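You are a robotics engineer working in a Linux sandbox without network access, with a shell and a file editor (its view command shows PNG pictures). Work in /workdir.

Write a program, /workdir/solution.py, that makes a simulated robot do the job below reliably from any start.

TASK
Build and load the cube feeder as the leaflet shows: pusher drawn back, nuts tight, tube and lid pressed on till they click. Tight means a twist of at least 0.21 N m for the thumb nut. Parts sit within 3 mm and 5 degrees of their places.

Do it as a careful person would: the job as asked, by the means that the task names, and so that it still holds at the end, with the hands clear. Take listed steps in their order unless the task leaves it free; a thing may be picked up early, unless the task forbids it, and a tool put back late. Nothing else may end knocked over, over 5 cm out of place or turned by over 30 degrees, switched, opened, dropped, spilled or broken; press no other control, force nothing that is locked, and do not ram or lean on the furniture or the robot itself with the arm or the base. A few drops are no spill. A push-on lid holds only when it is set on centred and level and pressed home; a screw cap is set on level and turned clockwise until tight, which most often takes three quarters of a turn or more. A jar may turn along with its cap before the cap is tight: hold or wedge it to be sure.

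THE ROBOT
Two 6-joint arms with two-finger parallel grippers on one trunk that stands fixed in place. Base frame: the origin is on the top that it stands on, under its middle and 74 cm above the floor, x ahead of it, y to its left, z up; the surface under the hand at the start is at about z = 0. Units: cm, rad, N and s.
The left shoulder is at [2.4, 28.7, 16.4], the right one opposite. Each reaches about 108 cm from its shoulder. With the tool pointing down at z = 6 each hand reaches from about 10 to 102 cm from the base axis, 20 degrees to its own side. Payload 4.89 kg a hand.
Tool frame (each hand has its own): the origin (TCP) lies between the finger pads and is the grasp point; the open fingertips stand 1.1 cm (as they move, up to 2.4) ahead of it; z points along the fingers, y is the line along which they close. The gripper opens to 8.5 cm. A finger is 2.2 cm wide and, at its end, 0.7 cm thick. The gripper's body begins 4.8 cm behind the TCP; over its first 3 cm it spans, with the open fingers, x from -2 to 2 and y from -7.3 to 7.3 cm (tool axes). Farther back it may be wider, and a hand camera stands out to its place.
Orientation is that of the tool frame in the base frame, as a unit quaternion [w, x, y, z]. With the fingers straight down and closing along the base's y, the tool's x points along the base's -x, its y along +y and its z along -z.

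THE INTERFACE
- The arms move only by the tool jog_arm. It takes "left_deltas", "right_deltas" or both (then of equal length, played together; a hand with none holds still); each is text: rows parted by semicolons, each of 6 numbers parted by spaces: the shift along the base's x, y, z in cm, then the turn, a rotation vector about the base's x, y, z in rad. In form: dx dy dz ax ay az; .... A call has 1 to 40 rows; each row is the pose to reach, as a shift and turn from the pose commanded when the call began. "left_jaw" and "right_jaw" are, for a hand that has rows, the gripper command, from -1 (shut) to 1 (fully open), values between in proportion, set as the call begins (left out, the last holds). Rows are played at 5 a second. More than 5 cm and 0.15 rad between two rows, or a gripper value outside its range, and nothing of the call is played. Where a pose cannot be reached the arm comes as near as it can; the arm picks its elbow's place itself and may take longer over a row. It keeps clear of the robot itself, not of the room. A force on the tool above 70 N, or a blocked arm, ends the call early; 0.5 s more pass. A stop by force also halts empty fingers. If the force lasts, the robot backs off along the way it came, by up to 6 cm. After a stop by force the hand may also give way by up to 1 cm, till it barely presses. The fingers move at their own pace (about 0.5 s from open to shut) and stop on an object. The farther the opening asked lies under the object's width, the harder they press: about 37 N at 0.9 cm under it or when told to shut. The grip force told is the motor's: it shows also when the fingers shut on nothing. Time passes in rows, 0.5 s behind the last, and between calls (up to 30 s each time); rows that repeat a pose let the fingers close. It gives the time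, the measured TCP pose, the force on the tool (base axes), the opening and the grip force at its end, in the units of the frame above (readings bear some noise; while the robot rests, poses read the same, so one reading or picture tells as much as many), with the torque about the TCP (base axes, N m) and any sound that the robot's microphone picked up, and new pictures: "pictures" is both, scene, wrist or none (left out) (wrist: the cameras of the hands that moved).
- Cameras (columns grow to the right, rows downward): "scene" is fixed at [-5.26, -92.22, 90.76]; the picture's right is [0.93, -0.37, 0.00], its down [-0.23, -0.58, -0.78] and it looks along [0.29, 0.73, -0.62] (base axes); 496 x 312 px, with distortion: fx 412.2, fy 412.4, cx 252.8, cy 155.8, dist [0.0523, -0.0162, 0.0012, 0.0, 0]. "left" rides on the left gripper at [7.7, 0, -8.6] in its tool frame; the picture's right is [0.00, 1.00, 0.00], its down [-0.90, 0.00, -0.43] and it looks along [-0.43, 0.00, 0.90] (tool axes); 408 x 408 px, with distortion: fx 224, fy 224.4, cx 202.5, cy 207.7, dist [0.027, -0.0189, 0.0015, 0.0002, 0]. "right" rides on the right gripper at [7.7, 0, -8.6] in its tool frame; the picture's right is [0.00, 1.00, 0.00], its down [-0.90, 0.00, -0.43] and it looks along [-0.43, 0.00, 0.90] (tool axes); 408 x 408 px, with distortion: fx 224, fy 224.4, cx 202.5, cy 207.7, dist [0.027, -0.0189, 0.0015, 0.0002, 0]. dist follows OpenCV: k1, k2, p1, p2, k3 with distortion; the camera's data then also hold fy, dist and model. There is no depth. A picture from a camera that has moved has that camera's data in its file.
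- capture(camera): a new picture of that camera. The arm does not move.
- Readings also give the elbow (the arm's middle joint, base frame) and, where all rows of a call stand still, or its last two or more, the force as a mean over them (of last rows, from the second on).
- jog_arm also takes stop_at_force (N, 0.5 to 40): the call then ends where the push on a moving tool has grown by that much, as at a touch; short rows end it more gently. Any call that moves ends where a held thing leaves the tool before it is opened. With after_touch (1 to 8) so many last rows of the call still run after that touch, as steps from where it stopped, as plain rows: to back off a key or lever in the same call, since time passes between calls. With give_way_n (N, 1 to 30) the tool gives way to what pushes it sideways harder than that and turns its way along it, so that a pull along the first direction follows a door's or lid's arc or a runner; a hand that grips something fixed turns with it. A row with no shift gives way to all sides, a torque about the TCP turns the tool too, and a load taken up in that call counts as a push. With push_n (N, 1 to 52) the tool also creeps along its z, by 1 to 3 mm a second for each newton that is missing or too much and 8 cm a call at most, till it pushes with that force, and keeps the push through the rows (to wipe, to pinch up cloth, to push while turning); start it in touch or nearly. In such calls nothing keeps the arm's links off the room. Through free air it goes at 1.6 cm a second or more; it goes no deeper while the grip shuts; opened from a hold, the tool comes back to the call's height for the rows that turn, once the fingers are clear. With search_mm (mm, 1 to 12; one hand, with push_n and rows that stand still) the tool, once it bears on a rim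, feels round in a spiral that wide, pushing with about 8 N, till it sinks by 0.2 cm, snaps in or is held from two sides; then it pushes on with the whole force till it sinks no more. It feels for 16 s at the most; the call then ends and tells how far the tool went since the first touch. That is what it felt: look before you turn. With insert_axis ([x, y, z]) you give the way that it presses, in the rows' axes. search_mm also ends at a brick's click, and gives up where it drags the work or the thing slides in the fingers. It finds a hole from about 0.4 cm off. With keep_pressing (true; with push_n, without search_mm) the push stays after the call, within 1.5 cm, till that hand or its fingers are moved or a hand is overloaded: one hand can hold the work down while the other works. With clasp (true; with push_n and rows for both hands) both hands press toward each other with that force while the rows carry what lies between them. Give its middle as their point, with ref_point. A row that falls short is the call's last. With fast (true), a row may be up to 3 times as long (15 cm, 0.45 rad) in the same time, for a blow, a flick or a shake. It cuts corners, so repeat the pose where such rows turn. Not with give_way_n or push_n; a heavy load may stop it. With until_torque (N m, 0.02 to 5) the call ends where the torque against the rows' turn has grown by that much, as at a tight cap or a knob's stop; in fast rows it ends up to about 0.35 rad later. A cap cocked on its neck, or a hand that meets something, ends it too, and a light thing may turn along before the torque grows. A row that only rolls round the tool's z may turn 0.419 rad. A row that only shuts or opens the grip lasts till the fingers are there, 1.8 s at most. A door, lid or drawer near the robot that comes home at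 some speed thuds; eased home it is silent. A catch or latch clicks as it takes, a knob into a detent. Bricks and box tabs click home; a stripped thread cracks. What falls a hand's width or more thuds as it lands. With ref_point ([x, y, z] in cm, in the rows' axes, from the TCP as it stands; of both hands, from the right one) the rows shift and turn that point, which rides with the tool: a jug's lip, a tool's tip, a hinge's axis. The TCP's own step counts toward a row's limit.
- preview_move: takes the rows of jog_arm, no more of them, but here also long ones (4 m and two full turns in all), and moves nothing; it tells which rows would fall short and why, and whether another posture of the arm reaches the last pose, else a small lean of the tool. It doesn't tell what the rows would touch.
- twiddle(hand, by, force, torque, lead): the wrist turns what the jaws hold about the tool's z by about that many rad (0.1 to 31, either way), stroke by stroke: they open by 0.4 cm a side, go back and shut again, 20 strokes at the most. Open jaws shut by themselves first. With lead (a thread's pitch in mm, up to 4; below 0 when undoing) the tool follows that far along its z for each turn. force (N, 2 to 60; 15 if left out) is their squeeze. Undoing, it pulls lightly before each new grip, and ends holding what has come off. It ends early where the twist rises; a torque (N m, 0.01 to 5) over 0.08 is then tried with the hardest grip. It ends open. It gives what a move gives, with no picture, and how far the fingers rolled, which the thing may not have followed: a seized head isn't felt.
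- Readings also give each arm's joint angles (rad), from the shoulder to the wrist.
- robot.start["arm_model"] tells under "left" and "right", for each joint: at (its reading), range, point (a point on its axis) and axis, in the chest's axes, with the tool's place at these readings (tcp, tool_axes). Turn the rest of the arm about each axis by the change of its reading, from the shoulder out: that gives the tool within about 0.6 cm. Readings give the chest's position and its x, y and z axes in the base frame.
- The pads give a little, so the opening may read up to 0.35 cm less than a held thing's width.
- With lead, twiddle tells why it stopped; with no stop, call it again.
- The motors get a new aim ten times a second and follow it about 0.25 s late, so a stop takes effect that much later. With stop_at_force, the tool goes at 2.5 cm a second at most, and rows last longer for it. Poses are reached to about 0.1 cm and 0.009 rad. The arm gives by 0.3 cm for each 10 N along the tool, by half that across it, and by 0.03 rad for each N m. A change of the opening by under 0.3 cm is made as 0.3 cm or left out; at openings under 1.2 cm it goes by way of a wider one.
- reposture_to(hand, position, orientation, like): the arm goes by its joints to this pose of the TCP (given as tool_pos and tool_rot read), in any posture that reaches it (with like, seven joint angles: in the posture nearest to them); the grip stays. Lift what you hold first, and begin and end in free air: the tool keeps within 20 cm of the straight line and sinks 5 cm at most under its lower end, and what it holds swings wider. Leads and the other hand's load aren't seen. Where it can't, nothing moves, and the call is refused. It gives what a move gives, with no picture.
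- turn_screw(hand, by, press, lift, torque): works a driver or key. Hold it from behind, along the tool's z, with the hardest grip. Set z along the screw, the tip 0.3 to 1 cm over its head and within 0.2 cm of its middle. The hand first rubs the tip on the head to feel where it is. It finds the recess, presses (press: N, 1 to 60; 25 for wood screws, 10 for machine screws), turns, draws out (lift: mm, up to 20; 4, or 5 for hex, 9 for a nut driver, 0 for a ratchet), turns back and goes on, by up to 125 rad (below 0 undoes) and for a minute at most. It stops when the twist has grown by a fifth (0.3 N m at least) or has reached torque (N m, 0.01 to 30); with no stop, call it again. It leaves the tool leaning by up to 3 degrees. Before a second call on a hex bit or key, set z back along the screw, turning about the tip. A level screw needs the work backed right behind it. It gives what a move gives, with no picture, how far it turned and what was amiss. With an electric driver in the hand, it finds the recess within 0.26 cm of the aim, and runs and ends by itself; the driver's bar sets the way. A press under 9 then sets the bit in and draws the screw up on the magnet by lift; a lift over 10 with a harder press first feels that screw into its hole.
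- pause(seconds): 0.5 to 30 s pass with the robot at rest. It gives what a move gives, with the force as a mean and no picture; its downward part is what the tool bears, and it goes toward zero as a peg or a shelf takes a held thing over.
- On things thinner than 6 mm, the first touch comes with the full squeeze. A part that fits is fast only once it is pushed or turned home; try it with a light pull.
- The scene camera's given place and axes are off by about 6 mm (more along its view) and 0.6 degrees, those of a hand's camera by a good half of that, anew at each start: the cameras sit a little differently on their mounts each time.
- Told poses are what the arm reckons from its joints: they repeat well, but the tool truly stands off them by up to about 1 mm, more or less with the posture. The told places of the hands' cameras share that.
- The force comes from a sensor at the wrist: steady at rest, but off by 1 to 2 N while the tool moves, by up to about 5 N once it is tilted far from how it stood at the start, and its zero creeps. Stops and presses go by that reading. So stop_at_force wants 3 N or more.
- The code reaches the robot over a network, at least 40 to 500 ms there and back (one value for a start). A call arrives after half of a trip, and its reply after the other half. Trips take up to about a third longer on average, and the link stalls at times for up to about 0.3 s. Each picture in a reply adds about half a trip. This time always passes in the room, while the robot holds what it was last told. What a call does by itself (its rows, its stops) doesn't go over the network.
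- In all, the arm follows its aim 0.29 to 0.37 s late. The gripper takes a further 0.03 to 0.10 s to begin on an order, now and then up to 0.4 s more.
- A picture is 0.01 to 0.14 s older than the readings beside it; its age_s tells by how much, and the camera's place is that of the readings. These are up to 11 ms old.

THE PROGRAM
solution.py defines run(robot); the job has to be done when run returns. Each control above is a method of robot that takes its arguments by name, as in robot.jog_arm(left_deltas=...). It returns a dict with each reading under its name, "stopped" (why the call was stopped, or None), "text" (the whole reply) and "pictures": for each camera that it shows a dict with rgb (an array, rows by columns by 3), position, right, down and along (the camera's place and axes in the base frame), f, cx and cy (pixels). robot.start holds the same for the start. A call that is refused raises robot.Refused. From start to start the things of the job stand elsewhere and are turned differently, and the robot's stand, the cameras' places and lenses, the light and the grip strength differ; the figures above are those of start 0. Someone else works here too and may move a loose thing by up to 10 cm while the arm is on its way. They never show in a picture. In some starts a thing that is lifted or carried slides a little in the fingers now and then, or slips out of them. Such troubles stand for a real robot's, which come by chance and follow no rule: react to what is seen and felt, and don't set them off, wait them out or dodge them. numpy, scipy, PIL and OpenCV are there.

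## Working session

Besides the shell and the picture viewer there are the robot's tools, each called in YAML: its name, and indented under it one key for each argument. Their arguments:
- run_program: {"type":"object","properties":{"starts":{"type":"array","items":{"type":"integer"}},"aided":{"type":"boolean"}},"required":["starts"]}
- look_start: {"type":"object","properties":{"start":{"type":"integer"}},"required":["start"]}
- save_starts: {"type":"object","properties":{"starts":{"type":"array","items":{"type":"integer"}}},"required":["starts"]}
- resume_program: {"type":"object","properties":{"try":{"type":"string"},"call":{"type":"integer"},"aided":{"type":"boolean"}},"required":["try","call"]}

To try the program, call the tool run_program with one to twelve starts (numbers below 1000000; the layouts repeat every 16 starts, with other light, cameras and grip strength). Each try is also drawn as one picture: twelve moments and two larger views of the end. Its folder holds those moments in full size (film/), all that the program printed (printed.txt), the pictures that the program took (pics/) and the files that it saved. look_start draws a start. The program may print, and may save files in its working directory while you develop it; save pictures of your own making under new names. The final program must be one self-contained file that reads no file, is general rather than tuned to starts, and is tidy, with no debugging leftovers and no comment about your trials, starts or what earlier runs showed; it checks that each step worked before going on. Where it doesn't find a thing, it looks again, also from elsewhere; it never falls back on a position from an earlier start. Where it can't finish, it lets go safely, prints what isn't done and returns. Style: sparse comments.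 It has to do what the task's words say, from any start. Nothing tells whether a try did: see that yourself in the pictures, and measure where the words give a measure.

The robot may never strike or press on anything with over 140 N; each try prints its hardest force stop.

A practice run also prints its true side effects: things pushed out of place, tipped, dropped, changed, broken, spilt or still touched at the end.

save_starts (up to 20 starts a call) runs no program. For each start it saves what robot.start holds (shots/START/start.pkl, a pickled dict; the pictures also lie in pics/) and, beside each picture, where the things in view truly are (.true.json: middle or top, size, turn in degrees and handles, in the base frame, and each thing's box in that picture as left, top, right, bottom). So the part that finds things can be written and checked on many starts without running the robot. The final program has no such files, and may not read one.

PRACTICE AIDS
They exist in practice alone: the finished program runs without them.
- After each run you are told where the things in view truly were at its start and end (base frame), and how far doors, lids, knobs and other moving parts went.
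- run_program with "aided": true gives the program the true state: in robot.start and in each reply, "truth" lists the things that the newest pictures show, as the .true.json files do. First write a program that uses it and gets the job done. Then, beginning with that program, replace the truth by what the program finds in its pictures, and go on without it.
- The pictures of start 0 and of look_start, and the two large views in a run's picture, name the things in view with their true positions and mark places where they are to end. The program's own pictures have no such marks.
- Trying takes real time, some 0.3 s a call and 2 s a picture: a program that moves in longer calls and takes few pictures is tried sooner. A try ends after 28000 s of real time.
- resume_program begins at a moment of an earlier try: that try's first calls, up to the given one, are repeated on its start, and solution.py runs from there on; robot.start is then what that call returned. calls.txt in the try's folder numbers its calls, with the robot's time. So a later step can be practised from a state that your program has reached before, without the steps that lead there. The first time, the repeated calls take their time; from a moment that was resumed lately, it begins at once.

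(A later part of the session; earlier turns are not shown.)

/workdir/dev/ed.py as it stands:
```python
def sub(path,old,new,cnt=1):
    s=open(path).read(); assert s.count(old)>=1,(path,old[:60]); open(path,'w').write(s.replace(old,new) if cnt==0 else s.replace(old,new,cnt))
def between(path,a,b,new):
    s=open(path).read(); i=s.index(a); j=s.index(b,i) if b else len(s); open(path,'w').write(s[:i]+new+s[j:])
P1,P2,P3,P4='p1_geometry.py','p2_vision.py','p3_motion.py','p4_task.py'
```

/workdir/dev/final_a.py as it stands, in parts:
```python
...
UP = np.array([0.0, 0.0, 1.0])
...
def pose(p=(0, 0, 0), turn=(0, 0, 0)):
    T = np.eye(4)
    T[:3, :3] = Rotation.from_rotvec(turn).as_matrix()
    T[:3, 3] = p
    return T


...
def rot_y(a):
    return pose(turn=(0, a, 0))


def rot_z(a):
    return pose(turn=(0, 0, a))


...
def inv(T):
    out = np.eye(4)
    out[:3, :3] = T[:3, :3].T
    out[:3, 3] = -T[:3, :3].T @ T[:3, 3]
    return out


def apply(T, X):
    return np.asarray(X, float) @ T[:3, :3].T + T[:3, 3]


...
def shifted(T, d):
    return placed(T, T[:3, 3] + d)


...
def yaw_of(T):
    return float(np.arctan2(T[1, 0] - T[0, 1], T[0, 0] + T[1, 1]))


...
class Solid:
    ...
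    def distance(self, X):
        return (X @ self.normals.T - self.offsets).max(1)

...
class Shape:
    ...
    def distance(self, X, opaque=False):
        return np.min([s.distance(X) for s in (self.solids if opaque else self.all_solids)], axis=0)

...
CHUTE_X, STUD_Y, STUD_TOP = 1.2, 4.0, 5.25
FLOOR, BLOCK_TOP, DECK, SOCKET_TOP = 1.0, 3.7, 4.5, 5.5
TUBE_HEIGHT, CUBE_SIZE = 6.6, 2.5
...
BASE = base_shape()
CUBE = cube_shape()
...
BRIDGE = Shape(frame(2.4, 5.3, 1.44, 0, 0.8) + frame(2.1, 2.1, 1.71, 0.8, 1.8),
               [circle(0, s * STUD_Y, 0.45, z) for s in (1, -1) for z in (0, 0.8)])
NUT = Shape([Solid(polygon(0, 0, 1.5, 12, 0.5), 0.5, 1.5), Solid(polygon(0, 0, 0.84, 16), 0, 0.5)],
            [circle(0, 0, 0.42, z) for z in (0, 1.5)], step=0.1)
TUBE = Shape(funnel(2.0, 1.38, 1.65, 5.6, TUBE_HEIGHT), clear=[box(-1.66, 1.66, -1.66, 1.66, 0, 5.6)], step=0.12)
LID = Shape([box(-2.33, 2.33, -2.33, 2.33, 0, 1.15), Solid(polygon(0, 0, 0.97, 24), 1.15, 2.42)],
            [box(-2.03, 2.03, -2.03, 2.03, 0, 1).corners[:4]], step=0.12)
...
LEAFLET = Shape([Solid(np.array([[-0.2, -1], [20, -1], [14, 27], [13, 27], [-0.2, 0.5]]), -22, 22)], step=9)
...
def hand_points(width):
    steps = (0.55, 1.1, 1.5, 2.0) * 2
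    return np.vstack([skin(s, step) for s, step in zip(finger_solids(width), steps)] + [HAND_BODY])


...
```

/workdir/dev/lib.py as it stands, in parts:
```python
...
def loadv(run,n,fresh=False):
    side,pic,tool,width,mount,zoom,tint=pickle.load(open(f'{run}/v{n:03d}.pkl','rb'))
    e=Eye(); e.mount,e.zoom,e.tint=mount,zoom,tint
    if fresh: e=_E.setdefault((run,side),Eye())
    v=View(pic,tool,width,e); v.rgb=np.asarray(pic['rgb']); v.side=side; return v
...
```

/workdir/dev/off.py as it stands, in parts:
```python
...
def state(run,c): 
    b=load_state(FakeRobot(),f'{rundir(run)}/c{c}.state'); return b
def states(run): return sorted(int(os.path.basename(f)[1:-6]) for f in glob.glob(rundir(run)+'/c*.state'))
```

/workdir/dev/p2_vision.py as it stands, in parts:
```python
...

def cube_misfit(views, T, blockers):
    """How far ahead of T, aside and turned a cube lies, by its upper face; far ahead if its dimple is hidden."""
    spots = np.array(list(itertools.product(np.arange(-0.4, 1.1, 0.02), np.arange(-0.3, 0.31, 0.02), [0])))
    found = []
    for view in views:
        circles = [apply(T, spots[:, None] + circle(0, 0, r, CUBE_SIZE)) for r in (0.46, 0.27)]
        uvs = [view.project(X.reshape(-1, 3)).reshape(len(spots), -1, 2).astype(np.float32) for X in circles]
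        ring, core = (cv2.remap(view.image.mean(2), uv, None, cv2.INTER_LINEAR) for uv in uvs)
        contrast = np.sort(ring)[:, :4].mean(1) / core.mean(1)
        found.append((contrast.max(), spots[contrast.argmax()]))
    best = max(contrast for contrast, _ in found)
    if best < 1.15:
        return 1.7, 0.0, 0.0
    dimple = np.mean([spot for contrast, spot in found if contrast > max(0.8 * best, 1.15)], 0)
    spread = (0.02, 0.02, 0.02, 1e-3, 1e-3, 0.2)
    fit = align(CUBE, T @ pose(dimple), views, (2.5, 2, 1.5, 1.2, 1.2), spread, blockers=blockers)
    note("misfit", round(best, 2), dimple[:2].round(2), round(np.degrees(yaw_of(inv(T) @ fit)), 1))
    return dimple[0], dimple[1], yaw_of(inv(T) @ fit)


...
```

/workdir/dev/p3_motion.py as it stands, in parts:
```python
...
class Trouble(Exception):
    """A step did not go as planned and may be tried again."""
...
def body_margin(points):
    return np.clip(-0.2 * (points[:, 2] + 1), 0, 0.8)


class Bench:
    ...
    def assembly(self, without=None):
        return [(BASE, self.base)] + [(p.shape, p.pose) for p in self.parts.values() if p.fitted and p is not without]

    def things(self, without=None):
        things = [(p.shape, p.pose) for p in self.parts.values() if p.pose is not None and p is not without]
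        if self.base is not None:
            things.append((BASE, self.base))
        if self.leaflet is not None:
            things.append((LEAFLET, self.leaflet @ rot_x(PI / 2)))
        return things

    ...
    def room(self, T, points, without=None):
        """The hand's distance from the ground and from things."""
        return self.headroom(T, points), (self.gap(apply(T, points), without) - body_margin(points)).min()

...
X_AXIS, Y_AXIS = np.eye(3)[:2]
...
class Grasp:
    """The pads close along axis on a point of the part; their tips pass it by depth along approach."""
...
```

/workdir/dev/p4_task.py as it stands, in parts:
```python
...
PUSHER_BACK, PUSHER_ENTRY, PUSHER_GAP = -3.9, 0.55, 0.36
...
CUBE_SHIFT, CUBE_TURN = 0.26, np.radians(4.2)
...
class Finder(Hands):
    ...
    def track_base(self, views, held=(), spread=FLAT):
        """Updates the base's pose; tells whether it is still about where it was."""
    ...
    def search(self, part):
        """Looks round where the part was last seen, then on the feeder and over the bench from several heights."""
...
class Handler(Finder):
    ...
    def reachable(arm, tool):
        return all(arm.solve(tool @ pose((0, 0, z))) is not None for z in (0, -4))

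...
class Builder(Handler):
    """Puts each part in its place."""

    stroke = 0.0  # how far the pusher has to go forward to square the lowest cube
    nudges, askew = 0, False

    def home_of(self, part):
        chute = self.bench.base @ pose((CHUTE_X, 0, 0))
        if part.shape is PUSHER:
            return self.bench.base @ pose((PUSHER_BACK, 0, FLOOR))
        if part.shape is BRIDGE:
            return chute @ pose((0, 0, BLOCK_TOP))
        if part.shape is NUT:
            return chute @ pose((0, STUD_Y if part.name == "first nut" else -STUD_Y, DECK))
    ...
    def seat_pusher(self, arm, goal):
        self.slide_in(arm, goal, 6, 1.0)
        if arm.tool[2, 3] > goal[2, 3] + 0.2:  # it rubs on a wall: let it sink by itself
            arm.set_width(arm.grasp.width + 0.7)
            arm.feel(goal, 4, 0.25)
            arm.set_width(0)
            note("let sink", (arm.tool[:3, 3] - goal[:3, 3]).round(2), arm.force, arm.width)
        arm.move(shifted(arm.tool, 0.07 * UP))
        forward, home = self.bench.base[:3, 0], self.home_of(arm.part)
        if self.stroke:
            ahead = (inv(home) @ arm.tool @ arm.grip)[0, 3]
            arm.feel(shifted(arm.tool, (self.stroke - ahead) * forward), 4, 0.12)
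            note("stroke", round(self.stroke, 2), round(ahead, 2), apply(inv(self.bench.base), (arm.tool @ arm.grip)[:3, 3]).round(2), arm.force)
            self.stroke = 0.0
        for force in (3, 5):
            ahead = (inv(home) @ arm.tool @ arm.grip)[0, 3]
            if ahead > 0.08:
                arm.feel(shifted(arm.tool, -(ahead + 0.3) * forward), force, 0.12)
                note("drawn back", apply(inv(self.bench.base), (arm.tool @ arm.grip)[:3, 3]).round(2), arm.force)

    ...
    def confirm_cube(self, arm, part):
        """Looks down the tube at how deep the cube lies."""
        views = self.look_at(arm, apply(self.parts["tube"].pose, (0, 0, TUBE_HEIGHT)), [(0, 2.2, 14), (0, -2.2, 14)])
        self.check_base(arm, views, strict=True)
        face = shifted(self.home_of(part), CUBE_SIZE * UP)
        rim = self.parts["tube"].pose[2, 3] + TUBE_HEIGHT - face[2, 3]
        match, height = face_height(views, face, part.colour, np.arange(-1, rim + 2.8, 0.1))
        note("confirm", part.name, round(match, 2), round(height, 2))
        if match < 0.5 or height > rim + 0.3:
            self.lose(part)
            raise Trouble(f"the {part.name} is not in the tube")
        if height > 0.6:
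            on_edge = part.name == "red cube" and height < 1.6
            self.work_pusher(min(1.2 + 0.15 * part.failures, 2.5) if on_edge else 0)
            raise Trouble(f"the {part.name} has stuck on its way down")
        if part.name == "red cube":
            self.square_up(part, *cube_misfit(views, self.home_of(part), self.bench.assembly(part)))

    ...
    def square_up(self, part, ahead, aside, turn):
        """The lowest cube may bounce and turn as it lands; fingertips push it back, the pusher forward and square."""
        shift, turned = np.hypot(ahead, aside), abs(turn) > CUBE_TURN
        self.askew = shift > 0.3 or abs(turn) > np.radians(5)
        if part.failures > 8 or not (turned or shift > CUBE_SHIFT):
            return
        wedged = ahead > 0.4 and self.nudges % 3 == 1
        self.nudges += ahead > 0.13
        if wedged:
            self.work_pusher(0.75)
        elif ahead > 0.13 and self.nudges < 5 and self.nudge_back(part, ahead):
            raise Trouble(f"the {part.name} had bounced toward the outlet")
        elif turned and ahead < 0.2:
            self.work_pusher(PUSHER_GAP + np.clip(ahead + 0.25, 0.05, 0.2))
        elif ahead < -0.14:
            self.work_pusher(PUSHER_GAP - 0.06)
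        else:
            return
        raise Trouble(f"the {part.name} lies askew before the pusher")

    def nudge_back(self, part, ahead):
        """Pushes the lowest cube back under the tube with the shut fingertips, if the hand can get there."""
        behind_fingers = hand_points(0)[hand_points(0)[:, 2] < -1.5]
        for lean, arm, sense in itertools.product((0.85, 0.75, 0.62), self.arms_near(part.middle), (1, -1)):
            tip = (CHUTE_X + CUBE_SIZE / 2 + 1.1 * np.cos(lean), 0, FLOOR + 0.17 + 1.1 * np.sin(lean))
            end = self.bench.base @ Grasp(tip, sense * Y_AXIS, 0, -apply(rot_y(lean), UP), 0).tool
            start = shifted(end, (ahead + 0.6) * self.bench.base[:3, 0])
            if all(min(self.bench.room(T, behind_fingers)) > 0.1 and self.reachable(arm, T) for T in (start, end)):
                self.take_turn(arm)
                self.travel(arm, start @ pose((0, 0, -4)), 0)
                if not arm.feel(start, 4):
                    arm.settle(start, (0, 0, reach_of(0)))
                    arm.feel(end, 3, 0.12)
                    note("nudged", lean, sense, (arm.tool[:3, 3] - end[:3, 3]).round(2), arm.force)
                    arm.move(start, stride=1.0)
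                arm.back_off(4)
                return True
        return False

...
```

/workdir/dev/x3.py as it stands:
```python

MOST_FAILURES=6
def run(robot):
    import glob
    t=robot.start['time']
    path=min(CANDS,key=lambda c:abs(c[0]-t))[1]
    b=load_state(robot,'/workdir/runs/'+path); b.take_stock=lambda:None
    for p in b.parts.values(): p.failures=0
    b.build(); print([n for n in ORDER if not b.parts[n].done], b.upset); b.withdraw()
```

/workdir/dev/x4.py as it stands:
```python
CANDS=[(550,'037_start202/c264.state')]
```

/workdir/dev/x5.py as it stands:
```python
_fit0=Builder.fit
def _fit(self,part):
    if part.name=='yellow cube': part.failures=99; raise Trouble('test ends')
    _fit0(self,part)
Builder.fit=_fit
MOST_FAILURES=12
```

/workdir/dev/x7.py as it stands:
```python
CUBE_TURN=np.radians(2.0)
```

resume_program:
  try: "037_start202"
  call: 264

```text
start 202: the program ran to its end; ended at 831 s after 151 calls; force stops 0; side effects: none; picture: runs/038_start202/film.png
truly, at the start (base frame, cm): feeder base middle [37.0, -5.0, 3.8], turned -90.0 degrees; pusher middle [41.1, 8.3, 3.7], turned -8.0 degrees; bridge plate middle [27.9, 17.1, 2.1], turned -109.0 degrees; test cube middle [23.6, -35.1, 1.3], turned -125.0 degrees; test cube middle [38.0, -22.4, 2.5], turned -81.0 degrees; test cube middle [27.3, -17.9, 2.5], turned -5.0 degrees; thumb nut middle [26.0, 7.9, 2.0], turned -17.0 degrees; thumb nut middle [41.6, 24.0, 1.2], turned 27.0 degrees; cube tube middle [49.6, -10.1, 4.5], turned 173.0 degrees; tube lid middle [28.8, -28.4, 2.5], turned -93.0 degrees; blue plug middle [50.8, 32.7, 0.7], turned -176.0 degrees; blue plug middle [54.2, 32.7, 0.7], turned -15.0 degrees; green plug middle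 [47.2, 32.7, 0.7], turned -5.0 degrees; green plug middle [43.8, 32.7, 0.7], turned -64.0 degrees; white plug middle [40.2, 32.7, 0.7], turned -5.0 degrees; feeder leaflet middle [63.0, -5.0, 13.3], turned -90.0 degrees
truly, at the end (base frame, cm): feeder base middle [37.0, -4.9, 3.8], turned -90.0 degrees; pusher middle [37.1, -1.0, 4.7], turned -90.0 degrees; bridge plate middle [36.9, -6.0, 5.8], turned -90.0 degrees; test cube middle [36.8, -6.0, 3.5], turned -135.0 degrees; test cube middle [38.0, -22.4, 2.5], turned -81.0 degrees; test cube middle [27.3, -17.9, 2.5], turned -5.0 degrees; thumb nut middle [41.0, -6.1, 6.4], turned -89.0 degrees; thumb nut middle [33.0, -6.0, 6.4], turned -16.0 degrees; cube tube middle [36.9, -6.0, 9.0], turned 179.0 degrees; tube lid middle [28.8, -28.4, 2.5], turned -93.0 degrees; white lead middle [38.5, 44.4, 0.2]; green lead middle [45.5, 44.4, 0.2]; red lead middle [31.5, 44.5, 0.2]; white plug middle [40.2, 32.7, 0.7], turned -5.0 degrees; white plug middle [36.8, 32.7, 0.7], turned -64.0 degrees; green plug middle [43.8, 32.7, 0.7], turned -64.0 degrees
Setback: the red cube has stuck on its way down.
Setback: the red cube lies askew before the pusher.
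Setback: the red cube lies askew before the pusher.
Setback: the red cube lies askew before the pusher.
Setback: the red cube has stuck on its way down.
Setback: the red cube had bounced toward the outlet.
Setback: test ends.
['yellow cube', 'green cube', 'lid'] test ends
```

```bash
cd /workdir/runs; d=$(ls -d 0*_start202* | tail -1); echo $d; grep -h "misfit\|\] stroke [0-9]\|nudged\|confirm red\|drawn\|TROUBLE" $d/log.txt | cut -c1-130 | head -50
```

```text
038_start202
[c4 v1 558s] confirm red cube 0.94 1.1
[c4 v1 558s] TROUBLE Trouble('the red cube has stuck on its way down')
[c21 v5 597s] stroke 1.2 -0.01 [-3.54 -0.05  0.93] [-0.8  1.1  0.5]
[c22 v5 599s] drawn back [-3.91 -0.04  0.97] [-0.5 -0.8  0.9]
[c32 v9 613s] confirm red cube 0.97 0.3
[c32 v9 613s] misfit 1.18 [-0.24 -0.16] 0.2
[c32 v9 613s] TROUBLE Trouble('the red cube lies askew before the pusher')
[c47 v13 642s] stroke 0.3 -0.01 [-3.57  0.01  0.96] [-0.9  0.4  0.8]
[c48 v13 644s] drawn back [-3.91 -0.03  1.03] [-0.5 -1.5  0.7]
[c58 v17 658s] confirm red cube 0.97 0.4
[c58 v17 658s] misfit 1.18 [-0.24 -0.16] 0.6
[c58 v17 658s] TROUBLE Trouble('the red cube lies askew before the pusher')
[c73 v21 687s] stroke 0.3 0.03 [-3.59  0.02  0.95] [-1.  -0.3  0.9]
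[c74 v21 689s] drawn back [-3.92  0.    1.01] [-0.6 -1.   0.2]
[c84 v25 702s] confirm red cube 0.97 0.4
[c84 v25 702s] misfit 1.17 [-0.22 -0.2 ] 0.8
[c84 v25 702s] TROUBLE Trouble('the red cube lies askew before the pusher')
[c99 v29 732s] stroke 0.3 0.01 [-3.62 -0.    1.01] [-2.   0.4  0.5]
[c100 v29 733s] drawn back [-3.91 -0.01  1.02] [-1.5 -1.5  0.4]
[c110 v33 746s] confirm red cube 0.97 0.7
[c110 v33 746s] TROUBLE Trouble('the red cube has stuck on its way down')
[c125 v37 776s] stroke 1.8 -0.02 [-3.55  0.    0.97] [-1.1  1.1  0.7]
[c126 v37 778s] drawn back [-3.76 -0.    0.99] [-1.1 -0.1  0.4]
[c127 v37 780s] drawn back [-3.93  0.02  1.  ] [-1.1 -0.9  0.5]
[c137 v41 793s] confirm red cube 0.94 0.6
[c142 v41 814s] nudged 0.85 1 [-0.06 -0.04 -0.02] [-1.1 -3.2 -2.6]
[c144 v41 817s] TROUBLE Trouble('the red cube had bounced toward the outlet')
[c149 v43 825s] confirm red cube 0.97 -0.0
[c149 v43 825s] misfit 2.02 [-0.05 -0.14] 2.6
[c149 v43 825s] TROUBLE Trouble('test ends')
```

```bash
cd /workdir/dev && python3 - <<'EOF'
from ed import *
between(P4,'''        if height > 0.6:
            on_edge''','''    def nudge_back''','''        if part.name == "red cube" and height < 1.6:
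            self.square_up(part, height > 0.45, *cube_misfit(views, self.home_of(part), self.bench.assembly(part)))
        elif height > 0.6:
            self.work_pusher(0)
            raise Trouble(f"the {part.name} has stuck on its way down")

    def work_pusher(self, stroke):
        """Has the pusher moved forward by so much and drawn back again."""
        self.stroke = stroke
        self.parts["pusher"].fitted = self.parts["pusher"].done = False

    def square_up(self, part, tipped, ahead, aside, turn):
        """The lowest cube may bounce as it lands; fingertips push it back, the pusher forward and square."""
        ahead = FAR_AHEAD if tipped else ahead
        shift, turned = np.hypot(ahead, aside), abs(turn) > CUBE_TURN
        self.askew = shift > 0.3 or abs(turn) > np.radians(5)
        if not tipped and (part.failures > 6 or not (turned or shift > CUBE_SHIFT)):
            return
        wedged = ahead > 0.4 and self.nudged
        self.nudged = ahead > 0.13 and not wedged and self.nudge_back(part, ahead)
        if self.nudged:
            raise Trouble(f"the {part.name} had bounced toward the outlet")
        if wedged or tipped:
            self.work_pusher(0.75 + 0.15 * part.failures)
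        elif turned and ahead < 0.2:
            self.work_pusher(PUSHER_GAP + np.clip(ahead + 0.25, 0.05, 0.2))
        elif ahead < -0.14:
            self.work_pusher(PUSHER_GAP - 0.06)
        else:
            return
        raise Trouble(f"the {part.name} lies askew before the pusher")

''')
sub(P4,"    nudges, askew = 0, False\n","    nudged = askew = False\n")
sub(P4,"(self.stroke - ahead) * forward), 4, 0.12)","(self.stroke - ahead) * forward), max(4, 9 * self.stroke - 4), 0.12)")
sub(P2,'''    if best < 1.15:
        return 1.7, 0.0, 0.0
    dimple = np.mean([spot for contrast, spot in found if contrast > max(0.8 * best, 1.15)], 0)''','''    if best < 1.3:
        return FAR_AHEAD, 0.0, 0.0
    dimple = np.mean([spot for contrast, spot in found if contrast > 0.8 * best], 0)''')
sub(P2,'''def cube_misfit(''','''FAR_AHEAD = 1.7


def cube_misfit(''')
EOF
cat off.py; echo "Builder.nudge_back=lambda *a: False
MOST_FAILURES=7" > x7.py;  ./mk.sh dbg.py x4.py x3.py x5.py x7.py
```

```text
from lib import *
exec(open('/workdir/dev/p4_task.py').read())
import time
np.set_printoptions(suppress=True,precision=2,linewidth=170)
class FakeRobot:
    class Refused(Exception): pass
    def __init__(s):
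        s.start=pickle.load(open(sorted(glob.glob('/workdir/shots/*/start.pkl'))[0],'rb'))
_d=open('/workdir/dev/dbg.py').read(); _pk=pickle
exec(_d[_d.index('def load_state'):_d.index('def _wrap')])
def state(run,c): 
    b=load_state(FakeRobot(),f'{rundir(run)}/c{c}.state'); return b
def states(run): return sorted(int(os.path.basename(f)[1:-6]) for f in glob.glob(rundir(run)+'/c*.state'))
```

resume_program:
  try: "037_start202"
  call: 264

```text
start 202: the program ran to its end; ended at 887 s after 191 calls; force stops 0; side effects: none; picture: runs/039_start202/film.png
truly, at the start (base frame, cm): feeder base middle [37.0, -5.0, 3.8], turned -90.0 degrees; pusher middle [41.1, 8.3, 3.7], turned -8.0 degrees; bridge plate middle [27.9, 17.1, 2.1], turned -109.0 degrees; test cube middle [23.6, -35.1, 1.3], turned -125.0 degrees; test cube middle [38.0, -22.4, 2.5], turned -81.0 degrees; test cube middle [27.3, -17.9, 2.5], turned -5.0 degrees; thumb nut middle [26.0, 7.9, 2.0], turned -17.0 degrees; thumb nut middle [41.6, 24.0, 1.2], turned 27.0 degrees; cube tube middle [49.6, -10.1, 4.5], turned 173.0 degrees; tube lid middle [28.8, -28.4, 2.5], turned -93.0 degrees; blue plug middle [50.8, 32.7, 0.7], turned -176.0 degrees; blue plug middle [54.2, 32.7, 0.7], turned -15.0 degrees; green plug middle [47.2, 32.7, 0.7], turned -5.0 degrees; green plug middle [43.8, 32.7, 0.7], turned -64.0 degrees; white plug middle [40.2, 32.7, 0.7], turned -5.0 degrees; feeder leaflet middle [63.0, -5.0, 13.3], turned -90.0 degrees
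truly, at the end (base frame, cm): feeder base middle [37.0, -4.9, 3.8], turned -90.0 degrees; pusher middle [37.1, -1.0, 4.7], turned -90.0 degrees; bridge plate middle [36.9, -6.0, 5.8], turned -90.0 degrees; test cube middle [36.8, -6.6, 4.0], turned 90.0 degrees; test cube middle [38.0, -22.4, 2.5], turned -81.0 degrees; test cube middle [27.3, -17.9, 2.5], turned -5.0 degrees; thumb nut middle [41.0, -6.1, 6.4], turned -89.0 degrees; thumb nut middle [33.0, -6.1, 6.4], turned -16.0 degrees; cube tube middle [36.9, -6.0, 9.0], turned 179.0 degrees; tube lid middle [28.8, -28.4, 2.5], turned -93.0 degrees; white lead middle [38.5, 44.4, 0.2]; green lead middle [45.5, 44.4, 0.2]; red lead middle [31.5, 44.5, 0.2]; white plug middle [40.2, 32.7, 0.7], turned -5.0 degrees; white plug middle [36.8, 32.7, 0.7], turned -64.0 degrees; green plug middle [43.8, 32.7, 0.7], turned -64.0 degrees
Setback: the red cube lies askew before the pusher.
Setback: the red cube lies askew before the pusher.
Setback: the red cube lies askew before the pusher.
Setback: the red cube lies askew before the pusher.
Setback: the red cube lies askew before the pusher.
Setback: the red cube lies askew before the pusher.
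Setback: the red cube lies askew before the pusher.
Setback: the red cube lies askew before the pusher.
['pusher', 'red cube', 'yellow cube', 'green cube', 'lid'] the red cube lies askew before the pusher
```

```bash
cd /workdir/runs; d=$(ls -d 0*_start202* | tail -1); echo $d; grep -h "misfit\|\] stroke [0-9]\|nudged\|confirm red\|drawn\|TROUBLE" $d/log.txt | cut -c1-130 | head -50
```

```text
039_start202
[c4 v1 558s] confirm red cube 0.95 1.0
[c4 v1 558s] TROUBLE Trouble('the red cube lies askew before the pusher')
[c20 v5 595s] stroke 0.75 0.01 [-3.51 -0.01  0.92] [-1.3  1.2  0.9]
[c21 v5 596s] drawn back [-3.73  0.01  0.94] [-1.4  0.   1. ]
[c22 v5 598s] drawn back [-3.87  0.    1.  ] [-1.  -0.8  0.6]
[c32 v9 611s] confirm red cube 0.96 0.5
[c32 v9 611s] TROUBLE Trouble('the red cube lies askew before the pusher')
[c47 v13 640s] stroke 0.9 0.01 [-3.49 -0.04  0.94] [-1.   0.9  0.6]
[c48 v13 642s] drawn back [-3.89 -0.03  0.95] [-1.1 -0.9  0.6]
[c58 v17 655s] confirm red cube 0.95 0.5
[c58 v17 655s] TROUBLE Trouble('the red cube lies askew before the pusher')
[c73 v21 684s] stroke 1.05 -0.02 [-3.52 -0.03  0.96] [-0.6  1.1  1. ]
[c74 v21 686s] drawn back [-3.92 -0.02  0.99] [-1.3 -0.8  0.4]
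[c84 v25 699s] confirm red cube 0.97 0.6
[c84 v25 699s] TROUBLE Trouble('the red cube lies askew before the pusher')
[c99 v29 728s] stroke 1.2 -0.0 [-3.55 -0.02  0.99] [-0.3  1.8  0.1]
[c100 v29 730s] drawn back [-3.9  -0.06  0.97] [-0.6 -0.9  0.5]
[c110 v33 743s] confirm red cube 0.94 0.9
[c110 v33 743s] TROUBLE Trouble('the red cube lies askew before the pusher')
[c125 v37 773s] stroke 1.35 -0.03 [-3.55  0.01  0.97] [-1.1  1.7  0.9]
[c126 v37 775s] drawn back [-3.92  0.01  0.96] [-1.1 -1.   0.7]
[c136 v41 788s] confirm red cube 0.96 1.0
[c136 v41 788s] TROUBLE Trouble('the red cube lies askew before the pusher')
[c152 v45 820s] stroke 1.5 -0.01 [-3.54 -0.03  0.97] [-0.8  1.4  0.6]
[c153 v45 822s] drawn back [-3.91 -0.03  1.05] [-0.9 -1.1  0.3]
[c163 v49 835s] confirm red cube 0.97 0.7
[c163 v49 835s] TROUBLE Trouble('the red cube lies askew before the pusher')
[c178 v53 864s] stroke 1.65 -0.01 [-3.49  0.02  0.94] [-1.1  1.3  0.6]
[c179 v53 866s] drawn back [-3.9  -0.01  1.02] [-1.4 -0.7  0.1]
[c189 v57 879s] confirm red cube 0.94 0.9
[c189 v57 879s] TROUBLE Trouble('the red cube lies askew before the pusher')
```

```bash
cd /workdir/dev && python3 - <<'EOF'
from ed import *
sub(P4,"max(4, 9 * self.stroke - 4), 0.12)","4, 0.12)")
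sub(P4,"self.work_pusher(0.75 + 0.15 * part.failures)","self.work_pusher(0.75)")
EOF
./mk.sh dbg.py x4.py x3.py x5.py
cat > t8.py <<'EOF'
from off import *
import re
out=[]
for run in sorted(glob.glob('/workdir/runs/0[123]*_start*')):
    if not os.path.exists(run+'/log.txt') or run[14:17] in('036','038','039'): continue
    for m in re.finditer(r'\[c(\d+) v(\d+) \d+s\] confirm red cube (\S+) (\S+)',open(run+'/log.txt').read()):
        c,v=int(m[1]),int(m[2])
        try:
            b=state(run,max(s for s in states(run) if s<c)); p=b.parts['red cube']
            if not p.fitted: continue
            views=[loadv(run,v-1),loadv(run,v)]
            got=[]; note=lambda *w: got.append(w)
            b.track_base(views); got=[]
            r=cube_misfit(views,b.home_of(p),b.bench.assembly(p))
            out.append(f"{run[14:]} h{m[4]} "+(f"c{got[0][1]:.2f} {got[0][2]} {got[0][3]}" if got else 'hidden'))
        except Exception as e: out.append(f'{run[14:]} err {type(e).__name__}')
        break
print('\n'.join(out))
EOF
python3 t8.py 2>&1 | tail -50
```

```text
base 0.87 [ 0.04 -0.01  0.  ] 0.03
misfit 2.16 [-0.14  0.06] -2.2
base 0.88 [0.01 0.   0.  ] -0.01
misfit 2.2 [-0.24 -0.16] -0.6
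base 0.75 [-0.01  0.01 -0.  ] -0.15
misfit 1.98 [-0.05 -0.07] -0.3
base 0.83 [ 0.05 -0.    0.  ] -0.08
misfit 1.81 [-0.21  0.05] -3.0
base 0.8 [ 0.01  0.03 -0.  ] -0.14
misfit 1.81 [ 0.1  -0.08] -2.0
019_start11 h[[0.65, hidden
019_start4 h[[0.55, hidden
021_start12 h0.1 hidden
021_start14 h-0.1 hidden
021_start6 h0.1 hidden
021_start9 h0.1 hidden
022_start12 h0.3 hidden
022_start14 h-0.1 hidden
022_start6 h0.1 hidden
022_start9 h0.2 hidden
023_start12 h0.3 hidden
024_start15 h0.1 hidden
024_start18 h-0.0 hidden
024_start19 h-0.1 hidden
024_start24 h0.2 hidden
024_start29 h-0.0 hidden
025_start32 h0.2 hidden
025_start35 h0.1 hidden
025_start37 h0.1 hidden
025_start38 h0.1 hidden
025_start45 h-0.0 hidden
027_start12 h0.2 hidden
027_start14 h9.7 hidden
027_start2 h9.3 hidden
029_start2 h-0.0 hidden
030_start0 h10.4 hidden
030_start1 h9.5 hidden
030_start7 h0.1 hidden
030_start9 h9.8 hidden
032_start32 h0.1 hidden
033_start3 h0.2 hidden
034_start32 h0.1 hidden
037_start200 h0.1 hidden
037_start201 h0.2 hidden
037_start202 h1.0 hidden
037_start203 h0.1 hidden
037_start204 h-0.0 hidden
037_start205 h0.1 hidden
037_start206 h-0.0 hidden
037_start207 h0.1 hidden
```

resume_program:
  try: "037_start202"
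  call: 264

```text
start 202: the program ran to its end; ended at 669 s after 56 calls; force stops 0; side effects: none; picture: runs/040_start202/film.png
truly, at the start (base frame, cm): feeder base middle [37.0, -5.0, 3.8], turned -90.0 degrees; pusher middle [41.1, 8.3, 3.7], turned -8.0 degrees; bridge plate middle [27.9, 17.1, 2.1], turned -109.0 degrees; test cube middle [23.6, -35.1, 1.3], turned -125.0 degrees; test cube middle [38.0, -22.4, 2.5], turned -81.0 degrees; test cube middle [27.3, -17.9, 2.5], turned -5.0 degrees; thumb nut middle [26.0, 7.9, 2.0], turned -17.0 degrees; thumb nut middle [41.6, 24.0, 1.2], turned 27.0 degrees; cube tube middle [49.6, -10.1, 4.5], turned 173.0 degrees; tube lid middle [28.8, -28.4, 2.5], turned -93.0 degrees; blue plug middle [50.8, 32.7, 0.7], turned -176.0 degrees; blue plug middle [54.2, 32.7, 0.7], turned -15.0 degrees; green plug middle [47.2, 32.7, 0.7], turned -5.0 degrees; green plug middle [43.8, 32.7, 0.7], turned -64.0 degrees; white plug middle [40.2, 32.7, 0.7], turned -5.0 degrees; feeder leaflet middle [63.0, -5.0, 13.3], turned -90.0 degrees
truly, at the end (base frame, cm): feeder base middle [37.0, -4.9, 3.8], turned -90.0 degrees; pusher middle [37.0, -1.0, 4.7], turned -90.0 degrees; bridge plate middle [36.9, -6.0, 5.8], turned -90.0 degrees; test cube middle [36.8, -6.1, 3.5], turned -135.0 degrees; test cube middle [38.0, -22.4, 2.5], turned -81.0 degrees; test cube middle [27.3, -17.9, 2.5], turned -5.0 degrees; thumb nut middle [41.0, -6.1, 6.4], turned -89.0 degrees; thumb nut middle [33.0, -6.0, 6.4], turned -16.0 degrees; cube tube middle [36.9, -6.0, 9.0], turned 179.0 degrees; tube lid middle [28.8, -28.4, 2.5], turned -93.0 degrees; white lead middle [38.5, 44.4, 0.2]; green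 lead middle [45.5, 44.4, 0.2]; red lead middle [31.5, 44.5, 0.2]; white plug middle [40.2, 32.7, 0.7], turned -5.0 degrees; white plug middle [36.8, 32.7, 0.7], turned -64.0 degrees; green plug middle [43.8, 32.7, 0.7], turned -64.0 degrees
Setback: the red cube had bounced toward the outlet.
Setback: the red cube lies askew before the pusher.
Setback: the red cube had bounced toward the outlet.
Setback: test ends.
['yellow cube', 'green cube', 'lid'] test ends
```

```bash
cd /workdir/runs; d=$(ls -d 0*_start202* | tail -1); echo $d; grep -h "misfit\|\] stroke [0-9]\|nudged\|confirm red\|drawn\|TROUBLE" $d/log.txt | cut -c1-130 | head -50
```

```text
040_start202
[c4 v1 558s] confirm red cube 0.94 1.1
[c7 v1 569s] TROUBLE Trouble('the red cube had bounced toward the outlet')
[c12 v3 576s] confirm red cube 0.91 1.0
[c12 v3 576s] TROUBLE Trouble('the red cube lies askew before the pusher')
[c28 v7 612s] stroke 0.75 -0.03 [-3.55 -0.02  0.96] [-0.8  1.1  0.6]
[c29 v7 614s] drawn back [-3.93 -0.04  0.99] [-0.7 -0.8  0.8]
[c39 v11 628s] confirm red cube 0.95 0.7
[c47 v11 652s] nudged 0.85 1 [-0.   -0.07 -0.  ] [-1.1 -3.1 -2.8]
[c49 v11 655s] TROUBLE Trouble('the red cube had bounced toward the outlet')
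[c54 v13 663s] confirm red cube 0.98 -0.1
[c54 v13 663s] misfit 1.96 [ 0.02 -0.18] -0.2
[c54 v13 663s] TROUBLE Trouble('test ends')
```

```bash
cd /workdir/dev && python3 - <<'EOF'
from ed import *
sub(P4,"ahead = FAR_AHEAD if tipped else ahead","ahead = 1.0 if tipped else ahead")
sub(P4,"(ahead + 0.6)","(ahead + 0.5)")
sub(P2,'''FAR_AHEAD = 1.7


''','')
sub(P2,"return FAR_AHEAD,","return 1.7,")
EOF
python3 t8.py 2>&1 | grep misfit | awk '{$1=""; printf "%s |", $0}'
```

```text
 1.65 [-0.02 -0.14] -2.4 | 1.77 [ 0.04 -0.15] -0.1 | 1.88 [-0.1 -0.03] -4.3 | 2.28 [ 0.08 -0.06] -0.6 | 2.08 [ 0.05 -0.06] 0.2 | 1.92 [-0.05 -0.06] 1.7 | 1.77 [0.88 0.13] -3.2 | 2.26 [ 0.02 -0.08] 3.3 | 2.02 [0.04 0.09] 3.5 | 1.9 [-0.08 -0.07] -4.4 | 1.78 [0.87 0.12] -3.0 | 2.08 [-0.19 0.22] -0.9 | 2.57 [0.05 0.1 ] -1.9 | 2.03 [-0.04 -0.03] -0.5 | 2.4 [-0.03 -0.03] 4.0 | 2.08 [-0.24 -0.18] 0.5 | 1.97 [-0.28 -0.05] -1.2 | 2.26 [0.11 0.17] -1.2 | 2.05 [-0.09 -0.11] 2.7 | 2.47 [ 0.08 -0.06] 1.0 | 1.97 [ 0.19 -0.01] -0.5 | 1.89 [-0.04 0.02] 2.3 | 1.58 [0.33 0.13] 2.0 | 2.14 [-0.01 0.03] -1.1 | 1.95 [-0.27 -0.07] -1.8 | 1.96 [ 0.13 -0.19] 3.8 | 1.91 [-0.27 -0.05] -1.5 | 1.78 [-0.19 0.18] 0.2 | 2.19 [-0.22 0.1 ] -1.6 | 2.16 [-0.14 0.06] -2.2 | 2.2 [-0.24 -0.16] -0.6 | 1.98 [-0.05 -0.07] -0.3 | 1.81 [-0.21 0.05] -3.0 | 1.81 [ 0.1 -0.08] -2.0 |
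```

```bash
cd /workdir/dev && cat > t9.py <<'EOF'
from off import *
import re
seen={}
for run in sorted(glob.glob('/workdir/runs/0[23]*_start*')):
    L=int(run.split('start')[1])%16
    if not os.path.exists(run+'/log.txt') or L in seen: continue
    m=re.search(r'\[c(\d+) v(\d+) \d+s\] confirm red cube',open(run+'/log.txt').read())
    if not m: continue
    try: b=state(run,max(s for s in states(run) if s<int(m[1])))
    except Exception as e: continue
    for a in b.arms.values(): a.missed=[]
    behind=hand_points(0)[hand_points(0)[:,2]<-1.5]; ok=[]
    for lean in (1.15,1.0,0.85,0.75,0.62,0.5):
        s=''
        for arm,sense in itertools.product(b.arms.values(),(1,-1)):
            tip=(CHUTE_X+CUBE_SIZE/2+1.1*np.cos(lean),0,FLOOR+0.17+1.1*np.sin(lean))
            end=b.bench.base@Grasp(tip,sense*Y_AXIS,0,-apply(rot_y(lean),UP),0).tool
            start=shifted(end,1.0*b.bench.base[:3,0])
            r=all(min(b.bench.room(T,behind))>0.1 for T in(start,end)); k=all(b.reachable(arm,T) for T in(start,end))
            s+='Y' if r and k else 'r' if k else 'k' if r else '-'
        ok.append(s)
    seen[L]=1; print(L,b.bench.base[:2,3].round(0),round(np.degrees(yaw_of(b.bench.base))),*ok)
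EOF
python3 t9.py
```

```text
12 [40. -2.] 145 k-Yr k-Yr k-Yr kkYY kkYY kkYY
14 [38. -1.] 141 k-k- k-k- k-Yr kkYY kkYY kkYY
6 [33.  1.] 5 r-r- r-r- rrr- rrr- rrrr YrYr
9 [37. -5.] -90 Y-Yr Y-Yr YrYr YrYr YrYr YYYY
15 [37. -4.] -91 Y-Yr Y-Yr YrYr YYYY YYYY YYYY
2 [29. -6.] 27 rrr- YrY- YrY- YYYk YYYk YYYk
3 [42.  2.] 178 k-k- k-k- k-k- kkkk kkkk kkYY
8 [33.  0.] -18 r-r- r-rr r-rr YkYY YkYY rkrY
13 [ 36. -16.] -90 --rr k-Yr k-Yr YrYr YYYY YYYY
0 [38. -1.] -93 Y-k- Yrk- Yrk- YYkk YYYY YYYY
5 [ 37. -15.] -90 k-Yr k-Yr k-Yr YYYY YYYY YYYY
1 [ 37. -10.] -90 --rr Y-Yr YrYr YrYr YYYY YYYY
7 [42. -5.] -5 r-r- r-r- r-r- r-r- rrrr rrrr
10 [37. -5.] -90 Y-Yr Y-Yr YrYr YrYr YrYr YYYY
11 [24. -2.] -170 k-k- k-k- kkkk kkkk kkkk kkkk
```

```bash
cd /workdir/dev && cat x6.py; grep -n -A14 "eject" ../runs/036_start32/log.txt | cut -c1-150 | head -50
```

```text
MODE=[0]; PUSHER_GAP=4.55
_rel=Builder.release
def _release(self,arm):
    if self.parts['red cube'].fitted and arm.grasp.width==2.5 and arm.tool[2,3]>10 and MODE[0]:
        if MODE[0]==1:
            arm.set_width(2.35); arm.set_width(2.7)
        if MODE[0]==2:
            arm.set_width(2.75)
        note('released',arm.width,arm.reading('finger_force'))
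    _rel(self,arm)
Builder.release=_release
def run(robot):
    b=load_state(robot,'/workdir/runs/'+STATE); red,pusher=b.parts['red cube'],b.parts['pusher']
    for k in range(N):
        MODE[0]=MODES[k%len(MODES)]; red.failures=4; red.false_alarms=[]; note('mode',MODE[0])
        if all(b.attempt(b.fit,red) for _ in range(4)): break
        b.bounce=-1; pusher.fitted=False
        if all(b.attempt(b.fit,pusher) for _ in range(3)): break
        red.fitted=False; red.pose=b.bench.base@pose((5.4,0,FLOOR))
    b.withdraw()
```

```bash
cd /workdir/dev && grep -n "" ../runs/036_start32/log.txt | cut -c1-150 | sed -n 1,48p
```

```text
1:[c0 v-1 0s] mode 1
2:[c2 v0 533s] base 0.61 [-0.015  0.063 -0.   ] -0.25
3:[c6 v2 541s] examined red cube right 0.86 [ 53.23 -26.06   1.36] [-92.9   1.4]
4:[c8 v3 550s] above red cube 0.83 [-0.01  0.02  0.  ] lean 0 depth 0.5 w 2.5
5:[c11 v3 555s] gripped red cube 2.48 31.2 [0.  0.3 0.7]
6:[c14 v4 563s] in hand red cube (0.91, [-0.0, -0.04, -0.04], 0) (0.91, [-0.01, -0.02, -0.02], 0)
7:[c14 v4 563s] base 0.8 [-0.018 -0.051  0.   ] 0.27
8:[c14 v4 563s] tracked tube 0.86 [0.   0.01 0.  ] 0.1
9:[c19 v4 571s] released 2.68 0.1
10:[c25 v6 578s] base 0.83 [ 0.007 -0.006 -0.   ] -0.03
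11:[c25 v6 578s] confirm red cube 0.98 0.1
12:[c25 v6 578s] misfit 1.95 [-0.07 -0.02] 1.5
13:[c28 v7 587s] base 0.7 [ 0.122  0.117 -0.   ] -0.39
14:[c32 v9 593s] examined pusher left 0.72 [37.77  3.18  4.61] [-92.5   1.5]
15:[c33 v9 599s]    > jog_arm  {'heard': 'pop'} [37.89  5.62  9.65] [0.7 0.2 0.5]
16:[c34 v10 599s] above pusher 0.61 [0.06 0.05 0.  ] lean 0 depth 1.0 w 2.8
17:[c37 v10 605s] gripped pusher 2.81 31.6 [0.5 0.7 0.4]
18:[c38 v10 606s] lowered [ 0.    0.   -0.11] [0.7 0.4 0.6]
19:[c40 v10 615s] stroke [ 0.1  -0.15  0.96] [ 1.6  1.6 -0.4]
20:[c41 v10 623s] drawn back [-3.88 -0.16  0.9 ] [ 0.7 -0.8 -0.5]
21:[c47 v12 632s] base 0.67 [-0.056 -0.025 -0.   ] 0.37
22:[c47 v12 632s] confirm pusher 0.79 0.79 [ 0.01 -0.06 -0.  ] [0.  0.6]
23:[c47 v12 632s] tracked pusher 0.8 [-0.07 -0.   -0.  ] 0.6
24:[c47 v12 632s] mode 2
25:[c50 v13 642s] base 0.73 [-0.052 -0.121  0.   ] -0.32
26:[c54 v15 652s] examined red cube right 0.72 [37.31 -5.66  3.58] [-93.9   1.1]
27:[c55 v15 660s]    > jog_arm stopped in row 30 (right hand): the held thing left the tool; the commanded pose is now the measured one  [37.49 -6.4  
28:[c55 v15 660s] TROUBLE Trouble('the right arm was stopped: stopped in row 30 (right hand): the held thing left the tool; the commanded pose is now 
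29:[c58 v16 664s] base 0.79 [-0.031  0.045  0.   ] 0.09
30:[c62 v18 675s] examined red cube right 0.69 [37.29 -5.63  3.55] [-93.6   1. ]
31:[c65 v19 687s] above red cube 0.51 [-0.   -0.17  0.  ] lean 15 depth -0.45 w 2.5
32:[c68 v19 692s] gripped red cube 2.52 31.7 [-0.3  0.3  0.8]
33:[c72 v20 698s] in hand red cube (0.93, [0.0, 0.01, 0.01], 0) (0.94, [0.07, 0.02, -0.1], -1)
34:[c73 v20 699s] set down red cube [ 0.09 -0.07  2.22]
35:[c79 v22 708s] examined red cube right 0.82 [ 37.13 -15.92   2.47] [-88.5   1.5]
36:[c81 v23 711s] above red cube 0.81 [0.03 0.01 0.  ] lean 0 depth 0.5 w 2.5
37:[c84 v23 717s] gripped red cube 2.48 31.8 [0.3 0.5 0. ]
38:[c87 v24 721s] in hand red cube (0.95, [0.0, -0.05, 0.07], 0) (0.94, [0.06, -0.04, -0.02], -1)
39:[c87 v24 721s] base 0.81 [-0.007  0.006  0.   ] 0.15
40:[c87 v24 721s] tracked tube 0.32 [-0.08 -0.08 -0.  ] -0.8
41:[c91 v24 728s] released 2.81 0.0
42:[c97 v26 734s] base 0.83 [ 0.018 -0.014 -0.   ] -0.08
43:[c97 v26 734s] confirm red cube 0.97 0.2
44:[c97 v26 734s] misfit 1.83 [-0.09 -0.01] 0.9
45:[c100 v27 744s] base 0.71 [ 0.119  0.129 -0.   ] -0.39
46:[c104 v29 750s] examined pusher left 0.72 [37.72  3.22  4.66] [-92.9   1.4]
47:[c106 v30 756s] above pusher 0.59 [0.12 0.21 0.  ] lean 0 depth 1.0 w 2.8
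48:[c110 v30 763s] gripped pusher 2.81 31.6 [-0.2  0.8 -0.4]
```

```bash
cd /workdir/dev && cat > t9.py <<'EOF'
from off import *
import re
seen={}
for run in sorted(glob.glob('/workdir/runs/0[23]*_start*')):
    L=int(run.split('start')[1])%16
    if not os.path.exists(run+'/log.txt') or L in seen or L not in (3,6,7,11,4,8): continue
    m=re.search(r'\[c(\d+) v(\d+) \d+s\] confirm red cube',open(run+'/log.txt').read())
    if not m: continue
    try: b=state(run,max(s for s in states(run) if s<int(m[1])))
    except Exception as e: continue
    for a in b.arms.values(): a.missed=[]
    P=hand_points(0); behind=P[P[:,2]<-1.5]
    seen[L]=1; print(L,b.bench.base[:2,3].round(0),round(np.degrees(yaw_of(b.bench.base))),b.bench.leaflet[:2,3].round(0))
    for psi in (0,0.3,-0.3,0.55,-0.55):
      ok=[]
      for lean in (1.0,0.85,0.75,0.62):
        s=''
        for arm,sense in itertools.product(b.arms.values(),(1,-1)):
            tip=(1.1*np.cos(lean)+0.75*abs(np.tan(psi)),0,FLOOR+0.17+1.1*np.sin(lean))
            end=b.bench.base@pose((CHUTE_X+CUBE_SIZE/2,-0.9*np.sin(psi),0))@rot_z(psi)@Grasp(tip,sense*Y_AXIS,0,-apply(rot_y(lean),UP),0).tool
            start=shifted(end,1.0*b.bench.base[:3,0])
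            r=all(min(b.bench.room(T,behind))>0.1 for T in(start,end)); k=all(b.reachable(arm,T) for T in(start,end))
            c='Y'
            if not r:
                X=apply(start,behind); gaps=[(sh.distance(apply(inv(T),X))-body_margin(behind)).min() for sh,T in b.bench.things()]
                X=apply(end,behind); gaps=np.minimum(gaps,[(sh.distance(apply(inv(T),X))-body_margin(behind)).min() for sh,T in b.bench.things()])
                sh=b.bench.things()[int(np.argmin(gaps))][0]
                c={LEAFLET:'L',TUBE:'t',BASE:'b',BRIDGE:'B',CUBE:'c',LID:'l',NUT:'n'}.get(sh,'?') if min(gaps)<0.1 else 'g'
            s+=c if k else '-'
        ok.append(s)
      print('   ',psi,*ok)
EOF
python3 t9.py
```

```text
6 [33.  1.] 5 [48.  0.]
    0 L-L- LLL- LLL- LLLL
    0.3 LLL- LLL- LLL- YLY-
    -0.3 L-LL L-LL L-LL L-LL
    0.55 LLL- LLL- LLL- YLY-
    -0.55 L-LL L-LL L-LL Y-YL
3 [42.  2.] 178 [54. -6.]
    0 ---- ---- ---- ----
    0.3 ---- ---- ---- YY--
    -0.3 ---- --Yg --YY --YY
    0.55 Yg-- Yg-- YY-- YY--
    -0.55 --Yg --Yg --YY --YY
8 [33.  0.] -18 [53.  1.]
    0 L-LL L-LL Y-YY Y-YY
    0.3 L-L- L-L- LLLL YYYY
    -0.3 L-LL Y-Yg Y-YY Y-YY
    0.55 LLL- LLL- YLY- YYY-
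    -0.55 Y-Yg Y-Yg Y-YY Y-YY
7 [42. -5.] -5 [53. -6.]
    0 L-L- L-L- L-L- LLLL
    0.3 LLL- LLL- LLL- LLL-
    -0.3 L-LL L-LL L-LL L-LL
    0.55 LLL- LLL- LLL- LLL-
    -0.55 --LL L-LL L-LL L-LL
11 [24. -2.] -170 [49. -5.]
    0 ---- ---- ---- ----
    0.3 ---- ---- ---- ----
    -0.3 ---- ---- ---- ----
    0.55 ---- ---- ---- ----
    -0.55 ---- ---- ---- ----
```

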